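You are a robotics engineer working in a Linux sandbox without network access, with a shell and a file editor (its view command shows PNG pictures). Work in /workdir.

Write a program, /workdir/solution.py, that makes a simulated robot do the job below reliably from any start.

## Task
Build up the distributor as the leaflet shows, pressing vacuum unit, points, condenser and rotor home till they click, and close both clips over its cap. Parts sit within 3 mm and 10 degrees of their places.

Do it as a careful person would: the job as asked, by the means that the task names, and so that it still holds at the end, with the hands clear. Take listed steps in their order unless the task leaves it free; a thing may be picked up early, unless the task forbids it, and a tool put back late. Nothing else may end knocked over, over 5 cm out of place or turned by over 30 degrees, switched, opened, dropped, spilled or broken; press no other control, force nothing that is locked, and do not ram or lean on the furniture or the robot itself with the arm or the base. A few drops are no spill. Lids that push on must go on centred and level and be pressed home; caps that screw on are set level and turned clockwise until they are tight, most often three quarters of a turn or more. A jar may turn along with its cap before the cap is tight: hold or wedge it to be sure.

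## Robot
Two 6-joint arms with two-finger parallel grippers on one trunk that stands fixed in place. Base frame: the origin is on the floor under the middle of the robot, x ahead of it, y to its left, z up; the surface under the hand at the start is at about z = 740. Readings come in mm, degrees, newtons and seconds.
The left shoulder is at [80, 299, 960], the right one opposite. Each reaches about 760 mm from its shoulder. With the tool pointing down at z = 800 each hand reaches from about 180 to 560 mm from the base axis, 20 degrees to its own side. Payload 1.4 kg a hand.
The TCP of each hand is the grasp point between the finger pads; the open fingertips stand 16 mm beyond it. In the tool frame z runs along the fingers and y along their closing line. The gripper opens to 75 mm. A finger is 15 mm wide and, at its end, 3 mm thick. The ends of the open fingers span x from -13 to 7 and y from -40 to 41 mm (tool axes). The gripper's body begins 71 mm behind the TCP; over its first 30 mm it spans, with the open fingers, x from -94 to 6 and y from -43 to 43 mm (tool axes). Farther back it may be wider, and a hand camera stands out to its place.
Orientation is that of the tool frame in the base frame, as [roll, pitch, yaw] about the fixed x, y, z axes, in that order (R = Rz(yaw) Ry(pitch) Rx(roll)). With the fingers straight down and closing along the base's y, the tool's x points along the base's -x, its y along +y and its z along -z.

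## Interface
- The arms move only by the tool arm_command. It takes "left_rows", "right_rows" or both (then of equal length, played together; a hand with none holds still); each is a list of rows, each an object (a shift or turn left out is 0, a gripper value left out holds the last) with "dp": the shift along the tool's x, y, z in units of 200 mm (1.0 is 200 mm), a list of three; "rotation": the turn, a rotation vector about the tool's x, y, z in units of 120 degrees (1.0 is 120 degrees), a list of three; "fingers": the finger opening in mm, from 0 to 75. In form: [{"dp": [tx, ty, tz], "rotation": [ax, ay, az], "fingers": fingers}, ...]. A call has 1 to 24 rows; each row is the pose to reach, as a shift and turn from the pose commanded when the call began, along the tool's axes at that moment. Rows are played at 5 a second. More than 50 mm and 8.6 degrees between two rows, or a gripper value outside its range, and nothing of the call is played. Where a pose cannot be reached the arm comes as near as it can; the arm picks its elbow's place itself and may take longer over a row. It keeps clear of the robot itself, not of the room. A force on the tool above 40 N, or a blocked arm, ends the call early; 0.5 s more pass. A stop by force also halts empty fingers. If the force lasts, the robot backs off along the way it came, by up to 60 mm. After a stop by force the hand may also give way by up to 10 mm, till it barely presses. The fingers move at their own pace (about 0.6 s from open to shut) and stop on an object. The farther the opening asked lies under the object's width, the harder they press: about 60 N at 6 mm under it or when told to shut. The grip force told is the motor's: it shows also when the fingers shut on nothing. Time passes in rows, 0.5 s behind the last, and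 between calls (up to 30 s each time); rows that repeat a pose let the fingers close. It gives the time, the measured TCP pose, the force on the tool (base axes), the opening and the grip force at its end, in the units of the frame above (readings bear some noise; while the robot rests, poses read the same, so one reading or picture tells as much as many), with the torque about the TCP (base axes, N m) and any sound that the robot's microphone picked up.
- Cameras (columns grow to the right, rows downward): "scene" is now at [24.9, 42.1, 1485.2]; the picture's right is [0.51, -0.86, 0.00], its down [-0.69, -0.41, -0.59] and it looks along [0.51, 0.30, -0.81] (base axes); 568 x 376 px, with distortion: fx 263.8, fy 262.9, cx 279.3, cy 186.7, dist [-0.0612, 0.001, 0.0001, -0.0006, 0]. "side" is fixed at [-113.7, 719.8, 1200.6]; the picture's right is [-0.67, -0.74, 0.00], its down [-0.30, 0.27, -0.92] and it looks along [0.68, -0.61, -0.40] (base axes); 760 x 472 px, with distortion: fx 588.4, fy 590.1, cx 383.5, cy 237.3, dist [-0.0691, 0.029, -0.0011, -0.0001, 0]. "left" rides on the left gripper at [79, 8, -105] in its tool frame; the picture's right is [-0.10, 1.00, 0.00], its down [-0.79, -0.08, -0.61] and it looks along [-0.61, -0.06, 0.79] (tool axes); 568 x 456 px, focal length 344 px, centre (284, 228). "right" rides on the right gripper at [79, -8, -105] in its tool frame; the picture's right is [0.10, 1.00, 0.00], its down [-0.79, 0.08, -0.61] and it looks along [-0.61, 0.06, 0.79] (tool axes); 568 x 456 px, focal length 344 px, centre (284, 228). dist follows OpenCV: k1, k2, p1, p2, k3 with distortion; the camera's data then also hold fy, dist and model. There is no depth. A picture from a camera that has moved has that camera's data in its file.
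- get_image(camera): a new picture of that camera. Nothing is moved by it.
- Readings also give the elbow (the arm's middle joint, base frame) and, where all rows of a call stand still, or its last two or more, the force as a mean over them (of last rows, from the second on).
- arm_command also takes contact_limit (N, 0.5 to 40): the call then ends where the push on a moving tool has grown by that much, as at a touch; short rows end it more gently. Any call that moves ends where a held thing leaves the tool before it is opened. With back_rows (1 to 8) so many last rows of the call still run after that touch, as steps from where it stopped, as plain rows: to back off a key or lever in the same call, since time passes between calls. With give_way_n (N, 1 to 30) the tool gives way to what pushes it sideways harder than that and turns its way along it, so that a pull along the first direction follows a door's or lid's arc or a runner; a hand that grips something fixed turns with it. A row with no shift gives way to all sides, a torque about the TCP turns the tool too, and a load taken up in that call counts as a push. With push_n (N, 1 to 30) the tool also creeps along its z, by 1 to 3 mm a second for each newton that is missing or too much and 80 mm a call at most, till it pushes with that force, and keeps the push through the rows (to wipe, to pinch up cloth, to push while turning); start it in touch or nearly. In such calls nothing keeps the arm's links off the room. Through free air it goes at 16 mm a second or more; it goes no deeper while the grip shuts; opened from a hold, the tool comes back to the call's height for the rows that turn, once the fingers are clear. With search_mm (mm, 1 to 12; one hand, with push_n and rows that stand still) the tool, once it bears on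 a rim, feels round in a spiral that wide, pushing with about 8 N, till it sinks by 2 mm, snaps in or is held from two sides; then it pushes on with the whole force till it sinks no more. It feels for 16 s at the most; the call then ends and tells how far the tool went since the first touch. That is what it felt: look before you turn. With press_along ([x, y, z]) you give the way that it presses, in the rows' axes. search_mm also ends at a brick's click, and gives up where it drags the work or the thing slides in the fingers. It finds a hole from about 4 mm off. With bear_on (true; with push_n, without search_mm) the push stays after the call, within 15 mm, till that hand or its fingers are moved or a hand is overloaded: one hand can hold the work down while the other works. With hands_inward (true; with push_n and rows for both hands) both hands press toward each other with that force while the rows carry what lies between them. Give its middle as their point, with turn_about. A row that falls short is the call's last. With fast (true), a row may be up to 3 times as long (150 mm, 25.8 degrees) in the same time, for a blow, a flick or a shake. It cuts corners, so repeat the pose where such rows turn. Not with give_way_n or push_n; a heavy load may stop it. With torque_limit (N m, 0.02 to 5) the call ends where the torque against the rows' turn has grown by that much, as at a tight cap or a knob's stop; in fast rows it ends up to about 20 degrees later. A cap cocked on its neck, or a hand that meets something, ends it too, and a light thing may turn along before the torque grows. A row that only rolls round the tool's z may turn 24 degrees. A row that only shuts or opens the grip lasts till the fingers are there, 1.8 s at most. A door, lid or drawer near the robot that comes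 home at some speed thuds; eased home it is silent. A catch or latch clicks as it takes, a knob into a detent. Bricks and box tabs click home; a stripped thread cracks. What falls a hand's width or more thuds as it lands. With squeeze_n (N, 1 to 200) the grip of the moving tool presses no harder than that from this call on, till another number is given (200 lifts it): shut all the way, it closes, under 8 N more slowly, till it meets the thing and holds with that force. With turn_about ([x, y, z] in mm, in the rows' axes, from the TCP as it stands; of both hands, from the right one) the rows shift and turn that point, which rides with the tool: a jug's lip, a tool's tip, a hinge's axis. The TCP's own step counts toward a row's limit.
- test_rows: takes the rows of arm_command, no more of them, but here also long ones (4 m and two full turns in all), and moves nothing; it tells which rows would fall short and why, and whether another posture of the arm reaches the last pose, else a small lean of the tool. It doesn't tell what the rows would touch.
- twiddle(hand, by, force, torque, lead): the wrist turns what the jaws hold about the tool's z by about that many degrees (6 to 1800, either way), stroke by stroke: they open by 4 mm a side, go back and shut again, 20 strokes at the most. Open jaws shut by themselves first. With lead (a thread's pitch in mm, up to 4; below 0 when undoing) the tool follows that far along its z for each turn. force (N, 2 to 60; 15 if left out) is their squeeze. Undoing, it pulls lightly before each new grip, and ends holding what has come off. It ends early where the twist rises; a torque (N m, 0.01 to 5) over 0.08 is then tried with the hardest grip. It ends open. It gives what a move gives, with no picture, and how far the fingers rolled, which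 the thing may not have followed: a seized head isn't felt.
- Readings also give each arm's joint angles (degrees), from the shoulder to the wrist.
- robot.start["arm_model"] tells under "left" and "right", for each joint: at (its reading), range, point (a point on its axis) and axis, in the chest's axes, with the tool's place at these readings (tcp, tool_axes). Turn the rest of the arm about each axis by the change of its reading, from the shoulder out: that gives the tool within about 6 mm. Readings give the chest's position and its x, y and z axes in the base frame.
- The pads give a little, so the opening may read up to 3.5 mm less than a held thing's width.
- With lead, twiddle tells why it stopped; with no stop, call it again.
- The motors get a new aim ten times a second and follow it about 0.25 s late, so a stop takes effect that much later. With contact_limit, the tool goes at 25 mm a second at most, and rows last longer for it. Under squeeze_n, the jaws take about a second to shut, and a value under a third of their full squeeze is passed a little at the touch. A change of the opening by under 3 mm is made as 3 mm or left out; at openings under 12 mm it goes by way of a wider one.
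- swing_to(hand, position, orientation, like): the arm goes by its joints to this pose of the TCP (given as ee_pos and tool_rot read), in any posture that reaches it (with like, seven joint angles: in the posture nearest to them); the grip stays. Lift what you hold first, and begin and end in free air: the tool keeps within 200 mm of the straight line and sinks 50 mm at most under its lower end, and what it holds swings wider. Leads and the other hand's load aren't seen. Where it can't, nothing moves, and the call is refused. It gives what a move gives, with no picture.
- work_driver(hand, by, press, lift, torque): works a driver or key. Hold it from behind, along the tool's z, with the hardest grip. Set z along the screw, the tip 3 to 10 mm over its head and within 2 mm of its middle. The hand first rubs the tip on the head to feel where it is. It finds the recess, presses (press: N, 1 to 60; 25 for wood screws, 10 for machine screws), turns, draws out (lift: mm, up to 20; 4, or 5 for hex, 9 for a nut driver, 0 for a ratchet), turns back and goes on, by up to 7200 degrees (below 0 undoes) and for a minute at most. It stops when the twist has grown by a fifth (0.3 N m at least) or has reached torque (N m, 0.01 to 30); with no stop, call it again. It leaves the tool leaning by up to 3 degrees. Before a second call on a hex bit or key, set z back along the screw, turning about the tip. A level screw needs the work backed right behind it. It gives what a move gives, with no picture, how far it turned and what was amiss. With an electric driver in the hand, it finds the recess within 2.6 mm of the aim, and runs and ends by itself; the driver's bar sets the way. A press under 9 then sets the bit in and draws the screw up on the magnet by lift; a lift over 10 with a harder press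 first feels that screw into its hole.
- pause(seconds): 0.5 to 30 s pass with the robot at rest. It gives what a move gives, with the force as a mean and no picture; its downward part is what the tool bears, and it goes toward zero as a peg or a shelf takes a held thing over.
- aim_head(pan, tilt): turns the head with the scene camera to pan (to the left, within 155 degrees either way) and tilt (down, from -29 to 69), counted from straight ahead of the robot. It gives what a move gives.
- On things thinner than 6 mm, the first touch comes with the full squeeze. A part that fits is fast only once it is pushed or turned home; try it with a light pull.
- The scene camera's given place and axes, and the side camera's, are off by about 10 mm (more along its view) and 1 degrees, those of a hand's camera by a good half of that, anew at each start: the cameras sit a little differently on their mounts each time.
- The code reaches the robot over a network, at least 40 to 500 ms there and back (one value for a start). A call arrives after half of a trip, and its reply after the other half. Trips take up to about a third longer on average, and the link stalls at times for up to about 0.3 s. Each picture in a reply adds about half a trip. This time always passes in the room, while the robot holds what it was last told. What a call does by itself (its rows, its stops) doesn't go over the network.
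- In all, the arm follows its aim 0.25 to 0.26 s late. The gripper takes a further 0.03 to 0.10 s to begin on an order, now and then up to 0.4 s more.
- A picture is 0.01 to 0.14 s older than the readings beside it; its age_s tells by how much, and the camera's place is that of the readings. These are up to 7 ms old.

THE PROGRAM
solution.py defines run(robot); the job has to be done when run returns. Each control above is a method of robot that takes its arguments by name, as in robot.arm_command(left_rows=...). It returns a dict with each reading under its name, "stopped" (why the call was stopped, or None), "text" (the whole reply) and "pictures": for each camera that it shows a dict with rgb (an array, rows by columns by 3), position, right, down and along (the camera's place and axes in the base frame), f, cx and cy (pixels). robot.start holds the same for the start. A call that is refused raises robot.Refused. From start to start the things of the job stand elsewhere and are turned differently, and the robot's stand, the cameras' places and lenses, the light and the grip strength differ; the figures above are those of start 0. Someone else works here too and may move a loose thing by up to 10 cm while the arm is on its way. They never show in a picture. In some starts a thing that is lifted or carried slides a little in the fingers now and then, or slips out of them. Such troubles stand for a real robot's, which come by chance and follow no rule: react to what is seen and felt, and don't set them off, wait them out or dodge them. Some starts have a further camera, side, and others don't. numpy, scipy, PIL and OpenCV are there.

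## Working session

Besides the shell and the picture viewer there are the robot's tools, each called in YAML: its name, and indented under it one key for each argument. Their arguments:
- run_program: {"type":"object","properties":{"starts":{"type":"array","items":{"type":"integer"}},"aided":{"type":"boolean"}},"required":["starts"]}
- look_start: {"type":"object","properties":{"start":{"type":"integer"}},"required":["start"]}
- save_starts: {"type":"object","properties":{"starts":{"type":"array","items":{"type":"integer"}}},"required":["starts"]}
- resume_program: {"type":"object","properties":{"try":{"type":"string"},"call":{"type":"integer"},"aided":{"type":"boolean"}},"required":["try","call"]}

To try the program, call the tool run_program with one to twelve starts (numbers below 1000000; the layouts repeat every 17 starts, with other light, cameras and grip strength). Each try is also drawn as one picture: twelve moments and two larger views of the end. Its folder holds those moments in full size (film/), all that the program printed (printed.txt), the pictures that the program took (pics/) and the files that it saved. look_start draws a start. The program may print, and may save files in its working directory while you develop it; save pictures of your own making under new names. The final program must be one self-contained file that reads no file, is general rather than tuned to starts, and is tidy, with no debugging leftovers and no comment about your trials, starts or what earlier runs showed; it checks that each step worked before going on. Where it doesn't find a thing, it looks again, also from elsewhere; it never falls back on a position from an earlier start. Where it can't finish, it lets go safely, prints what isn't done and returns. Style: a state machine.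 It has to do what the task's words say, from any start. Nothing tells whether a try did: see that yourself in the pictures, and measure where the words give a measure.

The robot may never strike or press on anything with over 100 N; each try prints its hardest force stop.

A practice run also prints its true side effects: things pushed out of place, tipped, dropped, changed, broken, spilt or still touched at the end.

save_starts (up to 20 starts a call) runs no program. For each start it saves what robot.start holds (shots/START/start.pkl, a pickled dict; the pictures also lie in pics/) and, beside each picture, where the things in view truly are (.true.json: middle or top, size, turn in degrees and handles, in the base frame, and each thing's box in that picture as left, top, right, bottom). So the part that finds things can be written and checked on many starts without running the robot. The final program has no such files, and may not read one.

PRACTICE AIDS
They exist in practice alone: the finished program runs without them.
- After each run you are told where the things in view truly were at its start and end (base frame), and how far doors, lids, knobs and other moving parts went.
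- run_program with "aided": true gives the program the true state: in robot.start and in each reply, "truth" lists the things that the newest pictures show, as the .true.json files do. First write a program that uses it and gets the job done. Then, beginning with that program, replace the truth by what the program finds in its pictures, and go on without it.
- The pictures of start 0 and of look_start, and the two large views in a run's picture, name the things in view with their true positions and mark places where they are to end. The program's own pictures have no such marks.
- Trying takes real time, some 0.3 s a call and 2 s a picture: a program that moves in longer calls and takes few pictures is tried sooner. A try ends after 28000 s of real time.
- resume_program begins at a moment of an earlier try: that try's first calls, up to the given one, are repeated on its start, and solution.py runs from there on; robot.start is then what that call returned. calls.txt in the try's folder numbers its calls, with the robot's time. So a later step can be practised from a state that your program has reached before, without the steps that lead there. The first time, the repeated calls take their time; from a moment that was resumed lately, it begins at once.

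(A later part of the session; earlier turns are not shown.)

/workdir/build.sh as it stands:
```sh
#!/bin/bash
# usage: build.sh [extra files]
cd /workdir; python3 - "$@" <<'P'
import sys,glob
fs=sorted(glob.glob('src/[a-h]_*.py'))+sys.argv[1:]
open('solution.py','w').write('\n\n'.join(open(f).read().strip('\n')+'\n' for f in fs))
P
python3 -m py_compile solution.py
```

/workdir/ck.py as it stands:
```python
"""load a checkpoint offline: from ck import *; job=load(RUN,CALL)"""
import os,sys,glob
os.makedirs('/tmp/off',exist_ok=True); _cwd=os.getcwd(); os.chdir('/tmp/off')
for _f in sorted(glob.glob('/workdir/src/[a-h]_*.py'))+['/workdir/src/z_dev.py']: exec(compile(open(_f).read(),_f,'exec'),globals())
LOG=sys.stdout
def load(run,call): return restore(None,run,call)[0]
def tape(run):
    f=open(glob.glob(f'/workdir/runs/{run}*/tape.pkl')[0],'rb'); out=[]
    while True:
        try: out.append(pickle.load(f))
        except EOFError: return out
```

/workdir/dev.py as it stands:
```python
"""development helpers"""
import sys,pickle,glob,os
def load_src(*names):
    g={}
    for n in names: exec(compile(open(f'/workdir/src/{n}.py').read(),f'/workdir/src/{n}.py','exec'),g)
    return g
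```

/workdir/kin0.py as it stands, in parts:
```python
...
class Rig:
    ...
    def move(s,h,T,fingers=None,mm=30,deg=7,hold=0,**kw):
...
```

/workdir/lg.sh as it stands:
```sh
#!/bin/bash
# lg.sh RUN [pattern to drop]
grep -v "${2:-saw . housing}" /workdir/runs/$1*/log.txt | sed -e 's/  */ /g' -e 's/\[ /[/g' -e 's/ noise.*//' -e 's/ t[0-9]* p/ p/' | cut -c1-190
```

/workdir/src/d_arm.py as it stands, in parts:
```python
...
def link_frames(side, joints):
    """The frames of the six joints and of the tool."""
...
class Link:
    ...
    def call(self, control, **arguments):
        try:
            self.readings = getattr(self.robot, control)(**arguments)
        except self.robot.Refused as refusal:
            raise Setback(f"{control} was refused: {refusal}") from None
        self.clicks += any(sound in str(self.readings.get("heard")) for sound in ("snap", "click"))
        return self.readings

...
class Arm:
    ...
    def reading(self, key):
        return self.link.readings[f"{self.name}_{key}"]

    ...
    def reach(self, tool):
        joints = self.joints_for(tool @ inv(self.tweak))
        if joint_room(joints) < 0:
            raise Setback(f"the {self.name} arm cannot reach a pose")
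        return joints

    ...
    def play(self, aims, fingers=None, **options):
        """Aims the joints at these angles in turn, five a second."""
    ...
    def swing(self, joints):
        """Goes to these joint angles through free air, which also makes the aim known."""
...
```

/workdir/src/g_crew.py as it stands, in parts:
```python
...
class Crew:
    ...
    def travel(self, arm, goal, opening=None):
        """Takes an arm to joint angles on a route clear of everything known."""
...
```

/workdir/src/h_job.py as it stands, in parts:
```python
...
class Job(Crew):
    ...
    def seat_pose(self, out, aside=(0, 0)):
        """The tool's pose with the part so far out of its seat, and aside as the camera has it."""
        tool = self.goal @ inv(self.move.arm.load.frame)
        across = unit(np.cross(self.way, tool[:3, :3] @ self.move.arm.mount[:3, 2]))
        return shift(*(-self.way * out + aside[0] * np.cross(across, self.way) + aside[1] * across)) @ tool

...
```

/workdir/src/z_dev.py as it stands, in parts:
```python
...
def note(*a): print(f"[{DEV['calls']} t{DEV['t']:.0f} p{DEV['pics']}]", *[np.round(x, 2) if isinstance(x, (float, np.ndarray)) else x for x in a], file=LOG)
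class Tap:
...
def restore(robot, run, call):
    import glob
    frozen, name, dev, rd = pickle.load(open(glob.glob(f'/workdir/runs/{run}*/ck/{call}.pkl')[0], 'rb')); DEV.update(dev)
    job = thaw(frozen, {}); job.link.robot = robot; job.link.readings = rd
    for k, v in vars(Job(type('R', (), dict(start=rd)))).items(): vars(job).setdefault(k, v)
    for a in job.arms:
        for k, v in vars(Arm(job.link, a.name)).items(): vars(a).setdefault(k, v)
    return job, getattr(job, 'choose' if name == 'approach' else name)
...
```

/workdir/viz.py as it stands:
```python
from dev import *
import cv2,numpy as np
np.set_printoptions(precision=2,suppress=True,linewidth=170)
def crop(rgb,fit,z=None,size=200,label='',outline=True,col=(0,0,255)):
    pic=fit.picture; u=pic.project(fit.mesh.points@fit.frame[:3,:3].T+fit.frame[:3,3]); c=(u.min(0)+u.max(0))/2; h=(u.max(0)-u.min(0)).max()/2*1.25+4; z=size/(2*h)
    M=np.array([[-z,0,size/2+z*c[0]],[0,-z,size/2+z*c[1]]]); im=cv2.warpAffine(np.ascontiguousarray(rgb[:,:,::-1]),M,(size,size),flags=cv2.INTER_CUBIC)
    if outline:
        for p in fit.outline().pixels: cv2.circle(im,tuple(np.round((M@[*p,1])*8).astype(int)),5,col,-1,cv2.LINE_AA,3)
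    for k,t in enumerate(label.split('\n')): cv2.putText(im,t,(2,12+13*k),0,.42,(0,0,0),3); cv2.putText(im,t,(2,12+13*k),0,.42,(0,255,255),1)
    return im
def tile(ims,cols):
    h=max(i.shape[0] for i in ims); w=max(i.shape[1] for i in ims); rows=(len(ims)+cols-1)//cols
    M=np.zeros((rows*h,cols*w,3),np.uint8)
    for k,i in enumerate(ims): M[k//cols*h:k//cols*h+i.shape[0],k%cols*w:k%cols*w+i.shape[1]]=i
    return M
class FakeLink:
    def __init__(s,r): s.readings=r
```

```bash
cd /workdir && cat > t19.py <<'E'
from ck import *
T=tape('024')[1:]
for n,k,r in T[8:34]:
    if n=='get_image': continue
    q=np.delete(r['left_joint angles'],2); fr=link_frames(1,q)[6]
    print(q,r['left_ee_pos'],r['left_tool_rot'],(fr[:3,3]-r['left_ee_pos']).round(1),r['left_elbow'],r['left_wrist_force'])
E
python3 t19.py | sed 's/  */ /g'
```

```text
[ 34.5 57.2 41.1 74.1 75.2 -52.3] [465.9, 10.3, 882.4] [-177.1, 16.4, 92.6] [-0. 0. -0.5] [258.9, 162.9, 1103.2] [-0.9, 0.9, -0.9]
[ 34.5 56.9 41. 74. 75.1 -52.5] [466.8, 9.5, 885.5] [-177.4, 16.7, 92.3] [ 0.1 -0.1 -0.6] [258.9, 163.1, 1104.0] [3.2, -2.5, -0.6]
[ 34.5 57.1 40.1 74.7 75.1 -52.5] [467.4, 9.3, 887.2] [-177.5, 16.8, 92.3] [-0.4 0. -0. ] [258.7, 163.1, 1103.0] [-2.5, 0.3, -0.5]
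[ 34.5 56.6 41.1 73.7 75.1 -52.5] [467.9, 8.9, 887.3] [-177.8, 17.1, 92.2] [ 0. -0.2 -0.3] [257.9, 164.1, 1105.0] [-0.7, -0.8, 0.4]
[ 34.4 56.8 40.2 74.4 75.1 -52.5] [468.4, 8.9, 889.7] [-177.8, 17.1, 92.2] [ 0.2 0.4 -0.4] [259.0, 164.1, 1105.0] [-0.8, 0.3, -1.5]
[ 34.4 56.7 40.1 74.2 75. -52.5] [469.5, 8.5, 890.8] [-178.1, 17.3, 92.2] [ 0. -0.2 -0.1] [259.0, 164.1, 1105.0] [1.9, -0.7, -0.7]
[ 34.4 56.7 39.5 74.6 74.9 -52.9] [470.4, 7.7, 893.2] [-178.4, 17.6, 91.8] [-0.3 0.1 0.1] [259.0, 164.1, 1105.0] [3.8, -2.5, 0.6]
[ 34.4 56.5 39.3 74.3 74.9 -52.8] [471.7, 6.9, 895.8] [-178.8, 17.9, 91.7] [ 0.2 -0.4 0.2] [258.1, 164.0, 1105.8] [2.7, -2.6, 0.6]
[ 34.3 56.6 39.2 74.5 74.9 -52.8] [471.4, 7.3, 895.6] [-178.7, 17.8, 91.7] [ 0.5 0.3 -0. ] [259.0, 164.2, 1105.1] [-0.9, -1.0, -0.2]
[ 34.3 56.1 39.4 74.2 74.9 -52.9] [472.8, 7.3, 898.7] [-179.2, 18.2, 91.6] [ 0.1 -0.4 0.3] [257.9, 165.1, 1106.8] [0.4, -1.5, -0.8]
[ 34.3 56.3 38.4 74.9 74.9 -52.8] [473.3, 6.6, 901.6] [-179.3, 18.3, 91.6] [-0.2 0.1 0.1] [258.1, 165.0, 1106.1] [-0.8, 0.4, -0.2]
[ 34.3 56.2 38.7 74.5 74.6 -52.8] [473.4, 5.8, 901.2] [-179.3, 18.6, 91.6] [-0.2 -0.2 0.1] [258.0, 165.0, 1107.2] [-0.3, 0.0, -0.8]
[ 34.3 55.4 40.1 73.4 74.5 -52.8] [473.6, 5.6, 901.5] [-179.7, 18.9, 91.4] [-0.2 -0.5 0.5] [255.9, 166.0, 1109.9] [3.1, -2.3, 0.7]
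[ 34.3 55.6 39.6 74. 74.5 -52.8] [472.9, 5.9, 902.3] [-179.5, 18.8, 91.5] [-0.3 -0.3 0.1] [257.1, 166.1, 1109.0] [-0.9, 0.5, -1.3]
[ 34.3 55.5 39.8 73.7 74.5 -52.8] [473.2, 5.7, 902.5] [-179.6, 18.9, 91.5] [-0. -0.5 -0.1] [256.2, 166.0, 1110.0] [1.5, -1.3, 0.1]
[ 34.2 55.4 40.1 73.7 74.5 -52.8] [472.8, 6.1, 901.8] [-179.5, 18.8, 91.5] [0.1 0.4 0.1] [256.2, 166.0, 1110.0] [2.8, -0.9, -0.1]
[ 34.2 55.7 39. 74.6 74.4 -52.9] [472.4, 6.5, 904.0] [-179.2, 18.8, 91.6] [ 0.2 -0.1 0.2] [257.1, 166.1, 1108.9] [-3.0, 1.2, -1.7]
[ 34.3 55.6 39.6 74.1 74.5 -52.8] [472.0, 5.4, 902.8] [-179.4, 18.8, 91.5] [ 0.3 0.4 -0.4] [256.1, 166.1, 1109.1] [-1.5, 0.4, -1.3]
[ 34.2 55.4 40.3 73.8 74.4 -52.8] [471.8, 6.8, 900.8] [-179.1, 18.7, 91.6] [-0. 0.1 0.1] [256.0, 166.0, 1109.9] [1.2, -0.6, 0.7]
[ 34.3 55.5 40.2 74. 74.5 -52.8] [471.4, 6.9, 900.8] [-179.1, 18.6, 91.6] [-0.5 -0.1 -0.3] [256.0, 166.0, 1109.9] [1.4, -1.5, 0.4]
[ 34.3 55.6 40.2 74.3 74.5 -52.8] [469.7, 7.8, 899.3] [-178.6, 18.2, 91.8] [ 0.1 -0.2 0.2] [257.0, 166.1, 1109.0] [-4.5, 2.5, -1.7]
[ 34.3 55.5 40.4 73.9 74.5 -52.8] [470.7, 7.1, 899.7] [-178.9, 18.5, 91.7] [-0. -0.2 -0.1] [256.1, 165.8, 1110.0] [0.4, -0.4, 0.6]
[ 34.3 56. 39.5 74.8 74.5 -52.8] [469.9, 7.7, 899.4] [-178.5, 18.2, 91.8] [-0.1 -0.1 -0.1] [257.0, 165.0, 1108.0] [-0.6, 0.6, 0.2]
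[ 34.3 55.7 40.8 73.9 74.5 -52.8] [469.3, 7.8, 895.8] [-178.4, 18.1, 91.8] [-0. 0.1 0.2] [256.8, 166.0, 1108.9] [2.0, -0.6, -0.6]
[ 34.3 56.4 39.7 74.9 74.5 -52.8] [468.3, 8.2, 894.9] [-177.9, 17.7, 91.9] [0.2 0.3 0. ] [258.1, 165.0, 1106.0] [-2.5, 0.6, -0.6]
[ 34.4 56.3 40. 74.6 74.5 -52.8] [468.4, 7.7, 894.7] [-178.0, 17.8, 91.8] [-0.2 -0.1 -0.2] [258.0, 165.0, 1106.9] [0.4, -0.8, 0.1]
```

```bash
cd /workdir && cat > exp/e1.py <<'E'
def run(robot):
    import traceback
    tap = Tap(robot); job, state = restore(tap, '022', '281'); arm = job.move.arm
    raw = lambda: (np.delete(arm.reading('joint angles'), 2), np.array(arm.reading('ee_pos')), np.array(arm.reading('wrist_force')))
    try:
        state = state(); job.travel(arm, arm.reach(job.seat_pose(45)))
        q0 = arm.joints
        for k in range(7): arm.play([arm.aim]); note('zero1', *raw())
        for k in range(4): arm.play([arm.aim] * 8); note('zero8', *raw())
        for k in range(3): job.link.call('pause', seconds=1); note('pause', *raw())
        for k in range(6): job.link.call('arm_command', left_rows=[{}]); note('empty', *raw())
        for k in range(6): job.link.call('arm_command', left_rows=[{'dp': [0, 0, 0.0005]}]); note('tiny', *raw())
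        for k in range(6): job.link.call('arm_command', left_rows=[{'dp': [0, 0, 0.0005]}], contact_limit=20); note('tinyc', *raw())
        for k in range(6): arm.swing(q0); note('swing', *raw())
    except Exception: note(traceback.format_exc()); print(traceback.format_exc()[-300:])
E
./build.sh src/z_dev.py exp/e1.py
```

```text
(no output)
```

resume_program:
  try: "022_start4"
  call: 281

```text
start 4: the program ran to its end; ended at 692 s after 42 calls; force stops 0; side effects: distributor condenser is still touched; picture: runs/025_start4/film.png
truly, at the start (base frame, mm): breaker plate middle [256.0, 61.0, 749.0], turned 56.0 degrees; distributor shaft middle [355.0, -79.0, 762.0], turned 32.0 degrees; advance weight middle [384.0, -300.0, 744.0], turned 70.0 degrees; advance weight middle [406.0, -226.0, 744.0], turned -147.0 degrees; distributor cap middle [649.0, -316.0, 790.0], turned 119.0 degrees; vacuum unit middle [395.0, 190.0, 763.0], turned -72.0 degrees; breaker points middle [419.0, 285.0, 747.0], turned 0.0 degrees; condenser middle [521.0, 125.0, 748.0], turned 48.0 degrees; rotor middle [343.0, 54.0, 749.0], turned -88.0 degrees; right spring clip middle [463.0, -56.0, 812.0], turned to 75.0 degrees (shut 0.0, open 75.0); left spring clip middle [463.0, 107.0, 812.0], turned to 75.0 degrees (shut 0.0, open 75.0); distributor leaflet middle [682.0, 48.0, 873.0], turned -85.0 degrees
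truly, at the end (base frame, mm): breaker plate middle [459.0, 25.0, 823.0], turned -88.0 degrees; distributor shaft middle [355.0, -79.0, 762.0], turned 32.0 degrees; advance weight middle [384.0, -300.0, 744.0], turned 70.0 degrees; advance weight middle [406.0, -226.0, 744.0], turned -147.0 degrees; distributor cap middle [649.0, -316.0, 790.0], turned 119.0 degrees; vacuum unit middle [401.0, 25.0, 794.0], turned -90.0 degrees; breaker points middle [462.0, 52.0, 828.0], turned -90.0 degrees; condenser middle [462.0, 1.0, 862.0], turned 90.0 degrees; rotor middle [343.0, 54.0, 749.0], turned -88.0 degrees; right spring clip middle [463.0, -56.0, 812.0], turned to 75.0 degrees (shut 0.0, open 75.0); left spring clip middle [463.0, 107.0, 812.0], turned to 75.0 degrees (shut 0.0, open 75.0); distributor leaflet middle [682.0, 48.0, 873.0], turned -85.0 degrees; brass thrust washer middle [348.0, -585.0, 744.0], turned -90.0 degrees; zinc anode middle [348.0, -660.0, 747.0], turned -90.0 degrees; new propeller middle [473.0, -650.0, 757.0], turned -90.0 degrees
truly, parts that move: right spring clip turns from 0 (shut) to 75 (open) degrees: 75 at the start, 75 to 75 on the way, 75 at the end; left spring clip turns from 0 (shut) to 75 (open) degrees: 75 at the start, 75 to 75 on the way, 75 at the end
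```

```bash
cd /workdir && ./lg.sh 025 'saw . \|held\|glide' | cut -d' ' -f3- | cut -c1-400
```

```text
SIGHT miss [-1.39 0.96 10.8 ] rot [0.9 -1.2 2. ] F [-0.1 -0.1 0.2] truth []
zero1 [34.8 59.8 36.9 77.2 75.4 -53.7] [465.1 9.3 878.3] [-1.8 1.2 -0.1]
zero1 [34.8 59.8 36.9 77.2 75.4 -53.7] [465.1 9.2 878.4] [-2.1 0.7 -0.8]
zero1 [34.8 59.8 36.9 77.2 75.4 -53.7] [465.1 9.2 878.4] [-2.6 1.6 -0.8]
zero1 [34.8 59.8 36.9 77.2 75.4 -53.7] [465.1 9.1 878.4] [-1.8 1.3 -0.6]
zero1 [34.8 59.8 36.8 77.2 75.4 -53.7] [465.1 9.1 878.4] [-2.1 0.4 -0.5]
zero1 [34.8 59.8 36.8 77.2 75.4 -53.7] [465.1 9.1 878.4] [-2. 2.1 -0.6]
zero1 [34.8 59.8 36.8 77.2 75.4 -53.7] [465.1 9. 878.5] [-1.5 1.1 -1. ]
zero8 [34.8 59.9 36.8 77.2 75.4 -53.7] [465.1 8.9 878.5] [-1.3 1. -0.3]
zero8 [34.8 59.9 36.8 77.2 75.4 -53.7] [464.7 8.7 878.4] [-0.6 0.9 -0.8]
zero8 [34.8 59.9 36.8 77.2 75.4 -53.7] [464.7 8.6 878.4] [-2.3 2.3 -0.9]
zero8 [34.9 59.9 36.7 77.2 75.4 -53.7] [464.7 8.5 878.5] [-1. 1.5 -0.2]
pause [34.9 59.9 36.7 77.2 75.4 -53.7] [464.7 8.5 878.5] [-1.1 0.3 0.2]
pause [34.9 59.9 36.7 77.2 75.4 -53.7] [464.8 8.4 878.5] [-1.1 1.3 -1.1]
pause [34.9 59.9 36.7 77.2 75.4 -53.7] [464.8 8.4 878.6] [-0.5 1.3 -0.2]
empty [34.9 59.9 36.7 77.3 75.4 -53.7] [464.8 8.3 878.6] [-2.5 0.5 -0.8]
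empty [34.9 59.9 36.7 77.3 75.4 -53.7] [464.8 8.3 878.6] [-0.8 0.8 -0.7]
empty [34.9 59.9 36.7 77.3 75.4 -53.7] [464.8 8.3 878.6] [-0.7 1. -0.5]
empty [34.9 59.9 36.7 77.3 75.4 -53.7] [464.8 8.3 878.6] [-1.1 0.8 -0.5]
empty [34.9 59.9 36.7 77.3 75.4 -53.7] [464.8 8.2 878.6] [-0.5 0.6 -0.5]
empty [34.9 59.9 36.7 77.3 75.4 -53.7] [464.8 8.2 878.6] [-1. 0. -0.8]
tiny [34.9 59.9 36.7 77.3 75.4 -53.7] [464.8 8.2 878.6] [-1.4 1.4 0.2]
tiny [34.9 59.9 36.7 77.3 75.4 -53.7] [464.8 8.2 878.7] [-0.9 1. -0.4]
tiny [34.9 59.9 36.6 77.3 75.4 -53.7] [464.8 8.2 878.7] [-0.5 1.5 -1.2]
tiny [34.9 59.9 36.6 77.3 75.4 -53.7] [465.1 8.2 878.9] [-1.8 1.4 -0.5]
tiny [34.9 59.7 37.4 76.8 75.4 -53.7] [464.6 8.5 877.5] [1.9 -0.4 1.1]
tiny [34.9 59.7 37.4 76.8 75.4 -53.7] [464.5 8.5 877.4] [0.2 -0.4 0.5]
tinyc [34.9 59.7 37.4 76.8 75.4 -53.7] [464.5 8.5 877.4] [0.6 0.6 0.1]
tinyc [34.9 59.7 37.4 76.8 75.4 -53.7] [464.6 8.6 877.4] [0.7 0.1 -0.4]
tinyc [34.9 59.7 37.4 76.8 75.4 -53.7] [464.6 8.6 877.4] [0. 0. 0.2]
tinyc [34.9 59.7 37.4 76.8 75.4 -53.7] [464.6 8.6 877.3] [-0.1 -0.8 -0.2]
tinyc [34.8 59.7 37.4 76.8 75.4 -53.7] [465.1 9.1 877.5] [3. -1.1 0.6]
tinyc [34.9 59.7 37.5 76.7 75.4 -53.7] [464.6 8.6 877. ] [0.7 -0.9 -0.6]
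swing [34.8 59.7 37.5 76.7 75.4 -53.7] [465.1 9.3 877. ] [-0.2 -0.5 0.6]
swing [34.8 59.7 37.5 76.7 75.4 -53.7] [465.1 9.3 877. ] [0.5 -0.6 -0.5]
swing [34.8 59.7 37.5 76.7 75.4 -53.7] [465.1 9.3 877. ] [-0.4 -1.8 0. ]
swing [34.8 59.7 37.5 76.7 75.4 -53.7] [465.1 9.3 877. ] [1. -1.1 0.4]
swing [34.8 59.7 37.5 76.7 75.4 -53.7] [465.1 9.3 877. ] [0.9 -0.5 -0.4]
swing [34.8 59.7 37.5 76.7 75.4 -53.7] [465.1 9.3 877. ] [1.4 -0.4 -0.1]
```

```bash
cd /workdir && cat > exp/e1.py <<'E'
def run(robot):
    import traceback
    tap = Tap(robot); job, state = restore(tap, '022', '281'); arm = job.move.arm
    raw = lambda: (np.delete(arm.reading('joint angles'), 2), np.array(arm.reading('ee_pos')), np.array(arm.reading('wrist_force')))
    try:
        state = state(); job.travel(arm, arm.reach(job.seat_pose(45)))
        q0 = arm.joints; B = q0 + np.array([1, -2, 3, -1, 1, 1])
        for k in range(7): arm.play([B] * 3 + [q0]); note('BA', *raw())
        for k in range(7): arm.play([B] * 3); arm.play([q0]); note('B,A', *raw())
        for k in range(7): arm.play([B] * 3 + list(np.linspace(B, q0, 12))); note('B..A', *raw())
        arm.play([B])
        for k in range(14): job.link.call('arm_command', left_rows=[{'dp': [0.0015, 0, 0]}]); note('x', *raw())
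    except Exception: note(traceback.format_exc()); print(traceback.format_exc()[-300:])
E
./build.sh src/z_dev.py exp/e1.py
```

```text
(no output)
```

resume_program:
  try: "022_start4"
  call: 281

```text
start 4: the program ran to its end; ended at 715 s after 47 calls; force stops 0; side effects: distributor condenser is still touched; picture: runs/026_start4/film.png
truly, at the start (base frame, mm): breaker plate middle [256.0, 61.0, 749.0], turned 56.0 degrees; distributor shaft middle [355.0, -79.0, 762.0], turned 32.0 degrees; advance weight middle [384.0, -300.0, 744.0], turned 70.0 degrees; advance weight middle [406.0, -226.0, 744.0], turned -147.0 degrees; distributor cap middle [649.0, -316.0, 790.0], turned 119.0 degrees; vacuum unit middle [395.0, 190.0, 763.0], turned -72.0 degrees; breaker points middle [419.0, 285.0, 747.0], turned 0.0 degrees; condenser middle [521.0, 125.0, 748.0], turned 48.0 degrees; rotor middle [343.0, 54.0, 749.0], turned -88.0 degrees; right spring clip middle [463.0, -56.0, 812.0], turned to 75.0 degrees (shut 0.0, open 75.0); left spring clip middle [463.0, 107.0, 812.0], turned to 75.0 degrees (shut 0.0, open 75.0); distributor leaflet middle [682.0, 48.0, 873.0], turned -85.0 degrees
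truly, at the end (base frame, mm): breaker plate middle [459.0, 25.0, 823.0], turned -88.0 degrees; distributor shaft middle [355.0, -79.0, 762.0], turned 32.0 degrees; advance weight middle [384.0, -300.0, 744.0], turned 70.0 degrees; advance weight middle [406.0, -226.0, 744.0], turned -147.0 degrees; distributor cap middle [649.0, -316.0, 790.0], turned 119.0 degrees; vacuum unit middle [401.0, 25.0, 794.0], turned -90.0 degrees; breaker points middle [462.0, 52.0, 828.0], turned -90.0 degrees; condenser middle [454.0, 4.0, 866.0], turned 91.0 degrees; rotor middle [343.0, 54.0, 749.0], turned -88.0 degrees; right spring clip middle [463.0, -56.0, 812.0], turned to 75.0 degrees (shut 0.0, open 75.0); left spring clip middle [463.0, 107.0, 812.0], turned to 75.0 degrees (shut 0.0, open 75.0); distributor leaflet middle [682.0, 48.0, 873.0], turned -85.0 degrees; brass thrust washer middle [348.0, -585.0, 744.0], turned -90.0 degrees; zinc anode middle [348.0, -660.0, 747.0], turned -90.0 degrees; new propeller middle [473.0, -650.0, 757.0], turned -90.0 degrees
truly, parts that move: right spring clip turns from 0 (shut) to 75 (open) degrees: 75 at the start, 75 to 75 on the way, 75 at the end; left spring clip turns from 0 (shut) to 75 (open) degrees: 75 at the start, 75 to 75 on the way, 75 at the end
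```

```bash
cd /workdir && ./lg.sh 026 'saw . \|held\|glide' | cut -d' ' -f3- | cut -c1-400; tail -5 runs/026*/calls.txt | cut -c1-400
```

```text
SIGHT miss [-0.91 0.25 12.03] rot [0.5 -1.3 0.8] F [-3.9 2.5 -0.3] truth []
BA [34.9 57. 40.2 75. 75.7 -52.4] [464.4 8.7 887.3] [-5. 2.6 -1.3]
BA [35. 56.6 40.7 74.8 75.8 -52.2] [463.4 8.4 888. ] [-4.3 2.9 -1. ]
BA [35.1 56.5 41.3 74.3 75.8 -52.1] [462.6 8. 886.7] [-4. 2.7 -1.2]
BA [35.1 56.6 41.1 74.7 75.7 -52.2] [462. 8.3 886.6] [-2.2 1.7 -1.1]
BA [35. 56.6 40.3 74.8 75.7 -52.4] [464.9 7.3 890.4] [1.7 -1.5 0.6]
BA [35. 56.7 40.3 74.9 75.5 -52.4] [464.6 7.7 890. ] [1. -0.8 -0.1]
BA [35.1 56.7 40.3 74.9 75.8 -52.4] [463.8 7.3 889.7] [-3.6 1.7 -0.3]
B,A [35.1 56.9 39.7 75.4 75.6 -52.2] [463.6 7.4 890.2] [-3. 0.8 -0.6]
B,A [35. 56.7 41.1 74.4 75.6 -52.4] [463.5 8.5 886.3] [-4. 2.9 -0.5]
B,A [35. 56.9 40.2 75. 75.6 -52.5] [463.9 8.3 888.1] [0. 0.4 -0.2]
B,A [35. 57.3 38.7 75.9 75.8 -52.3] [465.4 7.5 891.1] [-2.6 1.3 -1.4]
B,A [35. 57. 40.2 74.8 75.8 -52.2] [464.6 7.8 887.2] [-1.9 2.1 -0.7]
B,A [35. 56.6 40.8 74.8 75.7 -52.2] [463.1 8.3 888.2] [-2.1 1.1 0. ]
B,A [35. 56.8 39.7 75.3 75.9 -52.1] [464.6 8.1 891.3] [-0.7 -0.5 -1. ]
B..A [35. 57.1 39.6 75.5 75.7 -52.4] [464.6 8.3 889.4] [-2.1 0.3 -0.2]
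B..A [34.8 56.9 40.2 75. 75.8 -52.1] [465. 9.7 887.9] [-2.2 1. -0.4]
B..A [34.9 56.8 40. 75.3 75.8 -52.4] [464.3 9.1 889.5] [-2.2 1.4 -1. ]
B..A [34.9 56.8 40.3 75.2 75.9 -52.4] [464.3 9.3 889.1] [-3.2 2.1 -1.1]
B..A [35. 56.8 40.3 74.9 76. -52.1] [464.6 8.9 888.4] [-3.1 1.5 -0.9]
B..A [35.1 56.8 40.3 75. 76. -52.3] [464.1 8.5 888.5] [-2.2 1.4 -0.7]
B..A [35. 57.2 39.3 75.7 75.8 -52.5] [464.5 8.7 889.3] [-2.5 1. -1. ]
x [35.4 56.4 42.3 74.4 76.2 -52.2] [459. 9.5 882.7] [2.5 -0.9 0.2]
x [35.4 56.5 42.3 74.4 76.2 -52.2] [459. 9.5 882.7] [1.6 -1.7 0.3]
x [35.4 56.1 42.9 74.2 76.2 -52.2] [458.1 10.2 882.3] [2.2 -2.4 -0.3]
x [35.4 56.1 42.9 74.2 76.2 -52.2] [458. 10.2 882.3] [2.6 -1.4 0. ]
x [35.4 56. 43.3 74.1 76.2 -52.2] [457.4 10.5 882.3] [2. -1.7 -0.7]
x [35.3 56. 43.3 74.1 76.2 -52.2] [457.5 10.6 882.3] [1.1 -1.6 0.6]
x [35.4 56. 43.3 74.1 76.2 -52.2] [457.5 10.6 882.4] [1.5 -1. -0.2]
x [35.4 56. 43.3 74.1 76.2 -52.2] [457.5 10.6 882.4] [1.7 -2. 0.4]
x [35.3 55.7 43.9 73.7 76.2 -52.2] [457. 11.5 881.4] [1.8 -1.7 -0.4]
x [35.3 55.7 43.9 73.7 76.2 -52.2] [456.9 11.5 881.4] [3.6 -1.8 0.8]
x [35.3 55.7 43.9 73.7 76.2 -52.2] [456.9 11.5 881.4] [2.7 -1.1 0.2]
x [35.3 55.4 44.5 73.5 76.2 -52.2] [456.6 12.2 881.3] [4.3 -1.9 -0.1]
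x [35.3 55.4 44.5 73.5 76.2 -52.2] [456.5 12.2 881.2] [2.9 -1.4 -0.7]
x [35.2 55.5 44.5 73.5 76.2 -52.2] [456.8 12.6 881.1] [1.9 -1.5 0.7]
324 711.7 s arm_command
325 712.6 s arm_command
326 713.4 s arm_command
327 714.2 s arm_command
328 715.1 s arm_command
```

```bash
cd /workdir && python3 - <<'E'
import json,glob
seen={}
for f in sorted(glob.glob('shots/*/**/*.true.json',recursive=True))[:40]:
    d=json.load(open(f)); d=d.get('things',d) if isinstance(d,dict) else d
    for t in d:
        if any(k in t['name'] for k in('distrib','breaker','advance','rotor','condens','vacuum','clip')): seen.setdefault(t['name'],t)
for t in seen.values(): print({k:v for k,v in t.items() if k not in('box',)})
E
cat ba.py | head -60; cat shade.py | head -40; cat t13.py
```

```text
{'name': 'breaker plate', 'centre': [429.0, 418.0, 749.0], 'size': [82.0, 74.0, 18.0], 'yaw': 0.0, 'tilt': 0, 'foot_top_z': [740.0, 758.0]}
{'name': 'distributor shaft', 'centre': [379.0, 137.0, 762.0], 'size': [70.0, 70.0, 94.0], 'yaw': 63.0, 'tilt': 65, 'foot_top_z': [710.0, 815.0]}
{'name': 'advance weight', 'centre': [577.0, 300.0, 744.0], 'size': [32.0, 37.0, 9.0], 'yaw': -10.0, 'tilt': 0, 'foot_top_z': [740.0, 749.0]}
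{'name': 'distributor cap', 'centre': [418.0, -71.0, 790.0], 'size': [106.0, 99.0, 100.0], 'yaw': -145.0, 'tilt': 0, 'foot_top_z': [740.0, 840.0]}
{'name': 'vacuum unit', 'centre': [373.0, 313.0, 763.0], 'size': [45.0, 45.0, 63.0], 'yaw': -110.0, 'tilt': 90, 'foot_top_z': [740.0, 785.0]}
{'name': 'breaker points', 'centre': [519.0, 464.0, 747.0], 'size': [14.0, 28.0, 17.0], 'yaw': 4.0, 'tilt': 90, 'foot_top_z': [740.0, 754.0]}
{'name': 'condenser', 'centre': [306.0, 320.0, 748.0], 'size': [16.0, 24.0, 17.0], 'yaw': 35.0, 'tilt': 0, 'foot_top_z': [740.0, 757.0]}
{'name': 'rotor', 'centre': [441.0, 41.0, 749.0], 'size': [42.0, 24.0, 18.0], 'yaw': 94.0, 'tilt': 0, 'foot_top_z': [740.0, 758.0]}
{'name': 'left spring clip', 'centre': [513.0, 256.0, 812.0], 'moves': 'turns', 'axis': [-1.0, 0.0, 0.0], 'pivot': [513.0, 231.0, 806.0], 'now': 75.0, 'shut_open': [0.0, 75.0]}
{'name': 'right spring clip', 'centre': [513.0, 94.0, 812.0], 'moves': 'turns', 'axis': [1.0, 0.0, 0.0], 'pivot': [513.0, 119.0, 806.0], 'now': 75.0, 'shut_open': [0.0, 75.0]}
{'name': 'distributor leaflet', 'centre': [672.0, -15.0, 873.0], 'size': [420.0, 193.0, 265.0], 'yaw': -90.0, 'tilt': 0, 'foot_top_z': [740.0, 1005.0]}
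"""global edge-based bundle adjustment (development only)"""
from mdl import *
from kfit import chain,torques,prep
from kin0 import SIDE,mount
def skew(v): return np.array([[0,-v[2],v[1]],[v[2],0,-v[0]],[-v[1],v[0],0]])
def adj(T):
    R=T[:3,:3]; A=np.zeros((6,6)); A[:3,:3]=R; A[3:,3:]=R; A[:3,3:]=skew(T[:3,3])@R*DEG; return A
NA=25
def campose(p,x):
    q=p['q']+x[:6]+x[12:18]*p['tau']+x[18:24]*p['dir']
    return chain(p['cam'],q)[-1]@mount(p['cam'])@step_pose(x[6:12])
class BA:
    def __init__(s,pics,objs,prm,free,arm,fing,sigv=(.3,.3,.3,.08,.08,.08),sigA=None):
        s.pics,s.objs,s.prm,s.free,s.arm,s.fing=pics,objs,prm,free,arm,fing
        s.p0={n:dict(p) for n,p in prm.items()}; s.v=np.zeros((len(pics),6)); s.sigv=np.array(sigv)
        s.sigA=np.array([3]*6+[5,5,5,.6,.6,.6]+[.3,.3,.3,.6,1,1]+[.3]*6+[3.]) if sigA is None else sigA
        s.P=[getpic(p) for p in pics]
    def cam(s,i): return campose(s.pics[i],s.arm[s.pics[i]['cam']])@step_pose(s.v[i])
    def meshes(s,deriv=True):
        out={}
        for n,p in s.prm.items():
            b=MODELS[n][0]; m=Mesh(*b(p)); out[n]=m,np.array([(np.vstack([z[0] for z in b(P(p,**{f:p[f]+.01}))])-m.points)/.01 for f in s.free[n]]).reshape(-1,len(m.points),3)
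        return out
    def outline(s,i,k,M,spacing=3):
        p=s.pics[i]; pic=s.P[i]; pic.focal=p['f']+s.arm[p['cam']][24]; Ci=inv(s.cam(i)); n,O=s.objs[k]; T=Ci@O
        c=carry(T,M[n][0].middle)
        if c[2]<60 or norm(c)>330 or not pic.holds(pic.project(c),-20): return None,T
        oth=[(M[n2][0],Ci@O2) for k2,(n2,O2) in s.objs.items() if k2!=k and angle_between(c,carry(Ci@O2,M[n2][0].middle))<35]+[s.fing[p['cam']]]
        return Outline(pic,M[n][0],T,oth,spacing),T
    def step(s,w,sigp=1.0,its=6):
        M=s.meshes(); ix={}; n=0
        for key,size in [(h,NA) for h in SIDE]+[(('o',k),6) for k in s.objs]+[(('d',m),len(s.free[m])) for m in s.prm]+[(i,6) for i in range(len(s.pics))]:
            ix[key]=np.arange(n,n+size); n+=size
        data=[]
        for i,p in enumerate(s.pics):
            h=p['cam']; C0=campose(p,s.arm[h]); Ja=np.array([step_between(C0,campose(p,s.arm[h]+.01*d))/.01 for d in np.eye(NA)]).T
            for k,(nm,O) in s.objs.items():
                o,T=s.outline(i,k,M)
                if o is None or len(o.pixels)<20: continue
                pic=s.P[i]; pl,cl=edge_peaks(pic,o,max(2.5,2.5*w)); J=pixel_slopes(pic,T,o.local,o.normals); e,sh=o.source; dV=M[nm][1]
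                K=np.einsum('knj,nj->nk',dV[:,e[:,0]]*(1-sh)+dV[:,e[:,1]]*sh,J[:,:3]); Jc=-J@adj(inv(T)); JA=Jc@Ja
                JA[:,24]=np.sum((o.pixels-pic.centre)*o.normals,1)/pic.focal
                data.append((np.r_[ix[h],ix['o',k],ix['d',nm],ix[i]],np.hstack([JA,J,K,Jc]),pl,cl,o.length,i,k))
        L=np.zeros((n,n)); g=np.zeros(n)
        for h in SIDE: L[ix[h],ix[h]]=1/s.sigA**2; g[ix[h]]=-s.arm[h]/s.sigA**2
        for m in s.prm: j=ix['d',m]; L[j,j]=1/sigp**2; g[j]=-np.array([s.prm[m][f]-s.p0[m][f] for f in s.free[m]])/sigp**2
        for i in range(len(s.pics)): L[ix[i],ix[i]]=1/s.sigv**2; g[ix[i]]=-s.v[i]/s.sigv**2
        for k,(nm,O) in s.objs.items():
            j=ix['o',k]; L[j,j]+=1e-3
            if nm in('shaft','vac'): continue
            ax=np.abs(O[2,:3]).argmax(); pts=M[nm][0].points; pt=M[nm][0].middle.copy(); pt[ax]=pts[:,ax].min() if O[2,ax]>0 else pts[:,ax].max()
            f=lambda T:np.r_[(carry(T,pt)[2]-740)/.05,T[:2,ax]/DEG/.05]; e=f(O); Jo=np.array([(f(O@step_pose(.01*d))-e)/.01 for d in np.eye(6)]).T
            L[np.ix_(j,j)]+=Jo.T@Jo; g[j]-=Jo.T@e
        x=np.zeros(n)
        for it in range(its):
            A=L.copy(); b=g-L@x; sc={}; rr=[]
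            for j,JJ,pl,cl,ln,i,k in data:
                r,tr=match_edges(pl,cl,JJ@x[j],w); W=tr*ln/(10*w*w); A[np.ix_(j,j)]+=JJ.T@(JJ*W[:,None]); b[j]+=JJ.T@(W*r); sc[i,k]=(tr*ln).sum()/ln.sum(); rr.append([(W*r*r).sum(),W.sum()])
            x+=np.linalg.solve(A,b)
        for h in SIDE: s.arm[h]=s.arm[h]+x[ix[h]]
"""fit the colour rows from labelled samples and write them into src/c_fit.py"""
import numpy as np,re
NAMES='BENCH ALLOY BLUE STEEL DARK BRASS RED ORANGE MAROON BLACK BEECH PAPER'.split()
K=dict(BENCH=2,ALLOY=2,BLUE=2,STEEL=3,DARK=2,BRASS=3,RED=1,ORANGE=2,MAROON=2,BLACK=2,BEECH=2,PAPER=1)
def em(X,k,rng):
    best=None
    for rep in range(4):
        mu=X[rng.choice(len(X),k)]; sd=np.tile(X.std(0),(k,1)); w=np.ones(k)/k
        for it in range(60):
            d=(((X[:,None]-mu)/sd)**2).sum(2); p=w/sd.prod(1)/(1+d/8)**5.5; tot=p.sum(1,keepdims=True)+0.05; r=p/tot; u=11/(8+d)
            w=r.sum(0)/r.sum(); mu=(r*u).T@X/(r*u).sum(0)[:,None]
            sd=np.sqrt(np.einsum('nk,nkj->kj',r*u,(X[:,None]-mu)**2)/r.sum(0)[:,None]); sd=np.maximum(sd,[.025,.035,.08])
        ll=np.log(tot).mean()
        if best is None or ll>best[0]: best=ll,w,mu,sd
    return best[1:]
def write(S,widen=1.1):
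    rng=np.random.default_rng(0); rows=[]
    for m,n in enumerate(NAMES):
        X=np.vstack(S[m]); X=X[rng.permutation(len(X))[:6000]]
        w,mu,sd=em(X,K[n],rng)
        for k in np.argsort(-w): rows.append(f"    ({n}, {w[k]:.2f}, "+", ".join(f"{v:.2f}" for v in mu[k])+", "+", ".join(f"{v*widen:.3f}" for v in sd[k])+"),")
    s=open('/workdir/src/c_fit.py').read(); s=re.sub(r'SHADES = \[\n.*?\n\]','SHADES = [\n'+'\n'.join(rows)+'\n]',s,count=1,flags=re.S); open('/workdir/src/c_fit.py','w').write(s); print('\n'.join(rows))
from ba import *
import shade
G=load_src('a_geom','b_models','c_fit')
D=pickle.load(open('runs/006_start12/data.pkl','rb')); pics=prep(D)
objs,prm,arm,v=pickle.load(open('ba1.pkl','rb'))
b=BA(pics,objs,prm,{n:[] for n in prm},arm,None); b.v=v
print({k:(n,O[:3,3]) for k,(n,O) in objs.items()})
KK=dict(house='HOUSING',plate='PLATE',vac='VACUUM',points='POINTS',cond='CONDENSER',shaft='SHAFT',weight='WEIGHT',rotor='ROTOR',cap='CAP',block='BLOCK')
fing={'left':inv(mount('left')@step_pose([2.9,-.8,3.7,-.8,-.25,-.4])),'right':inv(mount('right')@step_pose([-5.67,-8.66,2.4,.28,-.13,-.15]))}
hm=G['hand_mesh'](75); S={m:[] for m in range(12)}
for i,p in enumerate(pics):
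    pic=b.P[i]; col=pic.colours(); Ci=inv(b.cam(i))
    for k,(n,O) in objs.items():
        m=G[KK[n]].mesh; c=carry(Ci@O,m.middle)
        if c[2]<60 or norm(c)>450 or not pic.holds(pic.project(c),5): continue
        oth=[(G[KK[n2]].mesh,Ci@O2) for k2,(n2,O2) in objs.items() if k2!=k and angle_between(c,carry(Ci@O2,G[KK[n2]].mesh.middle))<35]+[(hm,fing[p['cam']])]
        pt=Painting(pic,m,Ci@O,oth); u=np.clip(np.rint(pt.pixels),0,pic.size-1).astype(int); X=col[u[:,1],u[:,0]]
        for mt in np.unique(pt.materials): S[mt].append(X[pt.materials==mt])
S[10].append(np.random.normal([.08,-.15,-.3],[.04,.08,.25],(500,3))); S[11].append(np.random.normal([-.15,.3,.25],[.03,.04,.12],(500,3)))
shade.write(S)
```

```bash
cd /workdir && ls runs/00[2-6]*/ | head -60; ls runs/005*/pics | head -30; ls pics | head; ls exp
```

```text
runs/002_start1/:
pics

runs/003_start0/:
calls.txt
film
film.png
pics
printed.txt
solution.py

runs/004_start12/:
calls.txt
data.pkl
film
film.png
pics
printed.txt
solution.py

runs/005_start12/:
calls.txt
data.pkl
film
film.png
pics
printed.txt
solution.py

runs/006_start12/:
calls.txt
data.pkl
film
film.png
kin.pkl
matches.npy
pics
printed.txt
solution.py
000_left.json
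000_left.png
000_right.json
000_right.png
000_scene.json
000_scene.png
000_side.json
000_side.png
006_left.json
006_left.png
008_left.json
008_left.png
010_left.json
010_left.png
013_left.json
013_left.png
015_left.json
015_left.png
017_left.json
017_left.png
023_right.json
023_right.png
026_right.json
026_right.png
028_right.json
028_right.png
031_right.json
031_right.png
033_right.json
033_right.png
cur.py
e1.py
e10.py
e2.py
e3.py
e4.py
e5.py
e6.py
e7.py
e8.py
e9.py
```

```bash
cd /workdir && python3 - <<'E'
from viz import *
fs=sorted(glob.glob('runs/005*/pics/*_left.png')+glob.glob('runs/005*/pics/*_right.png')+glob.glob('runs/004*/pics/*_left.png')+glob.glob('runs/004*/pics/*_right.png'))
sc=[]
for f in fs:
    im=cv2.imread(f); sc.append(((im.min(2)>170)&(im.max(2).astype(int)-im.min(2)<35)).mean())
best=[fs[i] for i in np.argsort(sc)[::-1][:6]]; print(best)
cv2.imwrite('v/a.png',tile([cv2.imread(f)[::-1,::-1] for f in best],3))
E
```

```text
['runs/005_start12/pics/008_left.png', 'runs/005_start12/pics/006_left.png', 'runs/005_start12/pics/013_left.png', 'runs/005_start12/pics/017_left.png', 'runs/005_start12/pics/028_right.png', 'runs/005_start12/pics/015_left.png']
```

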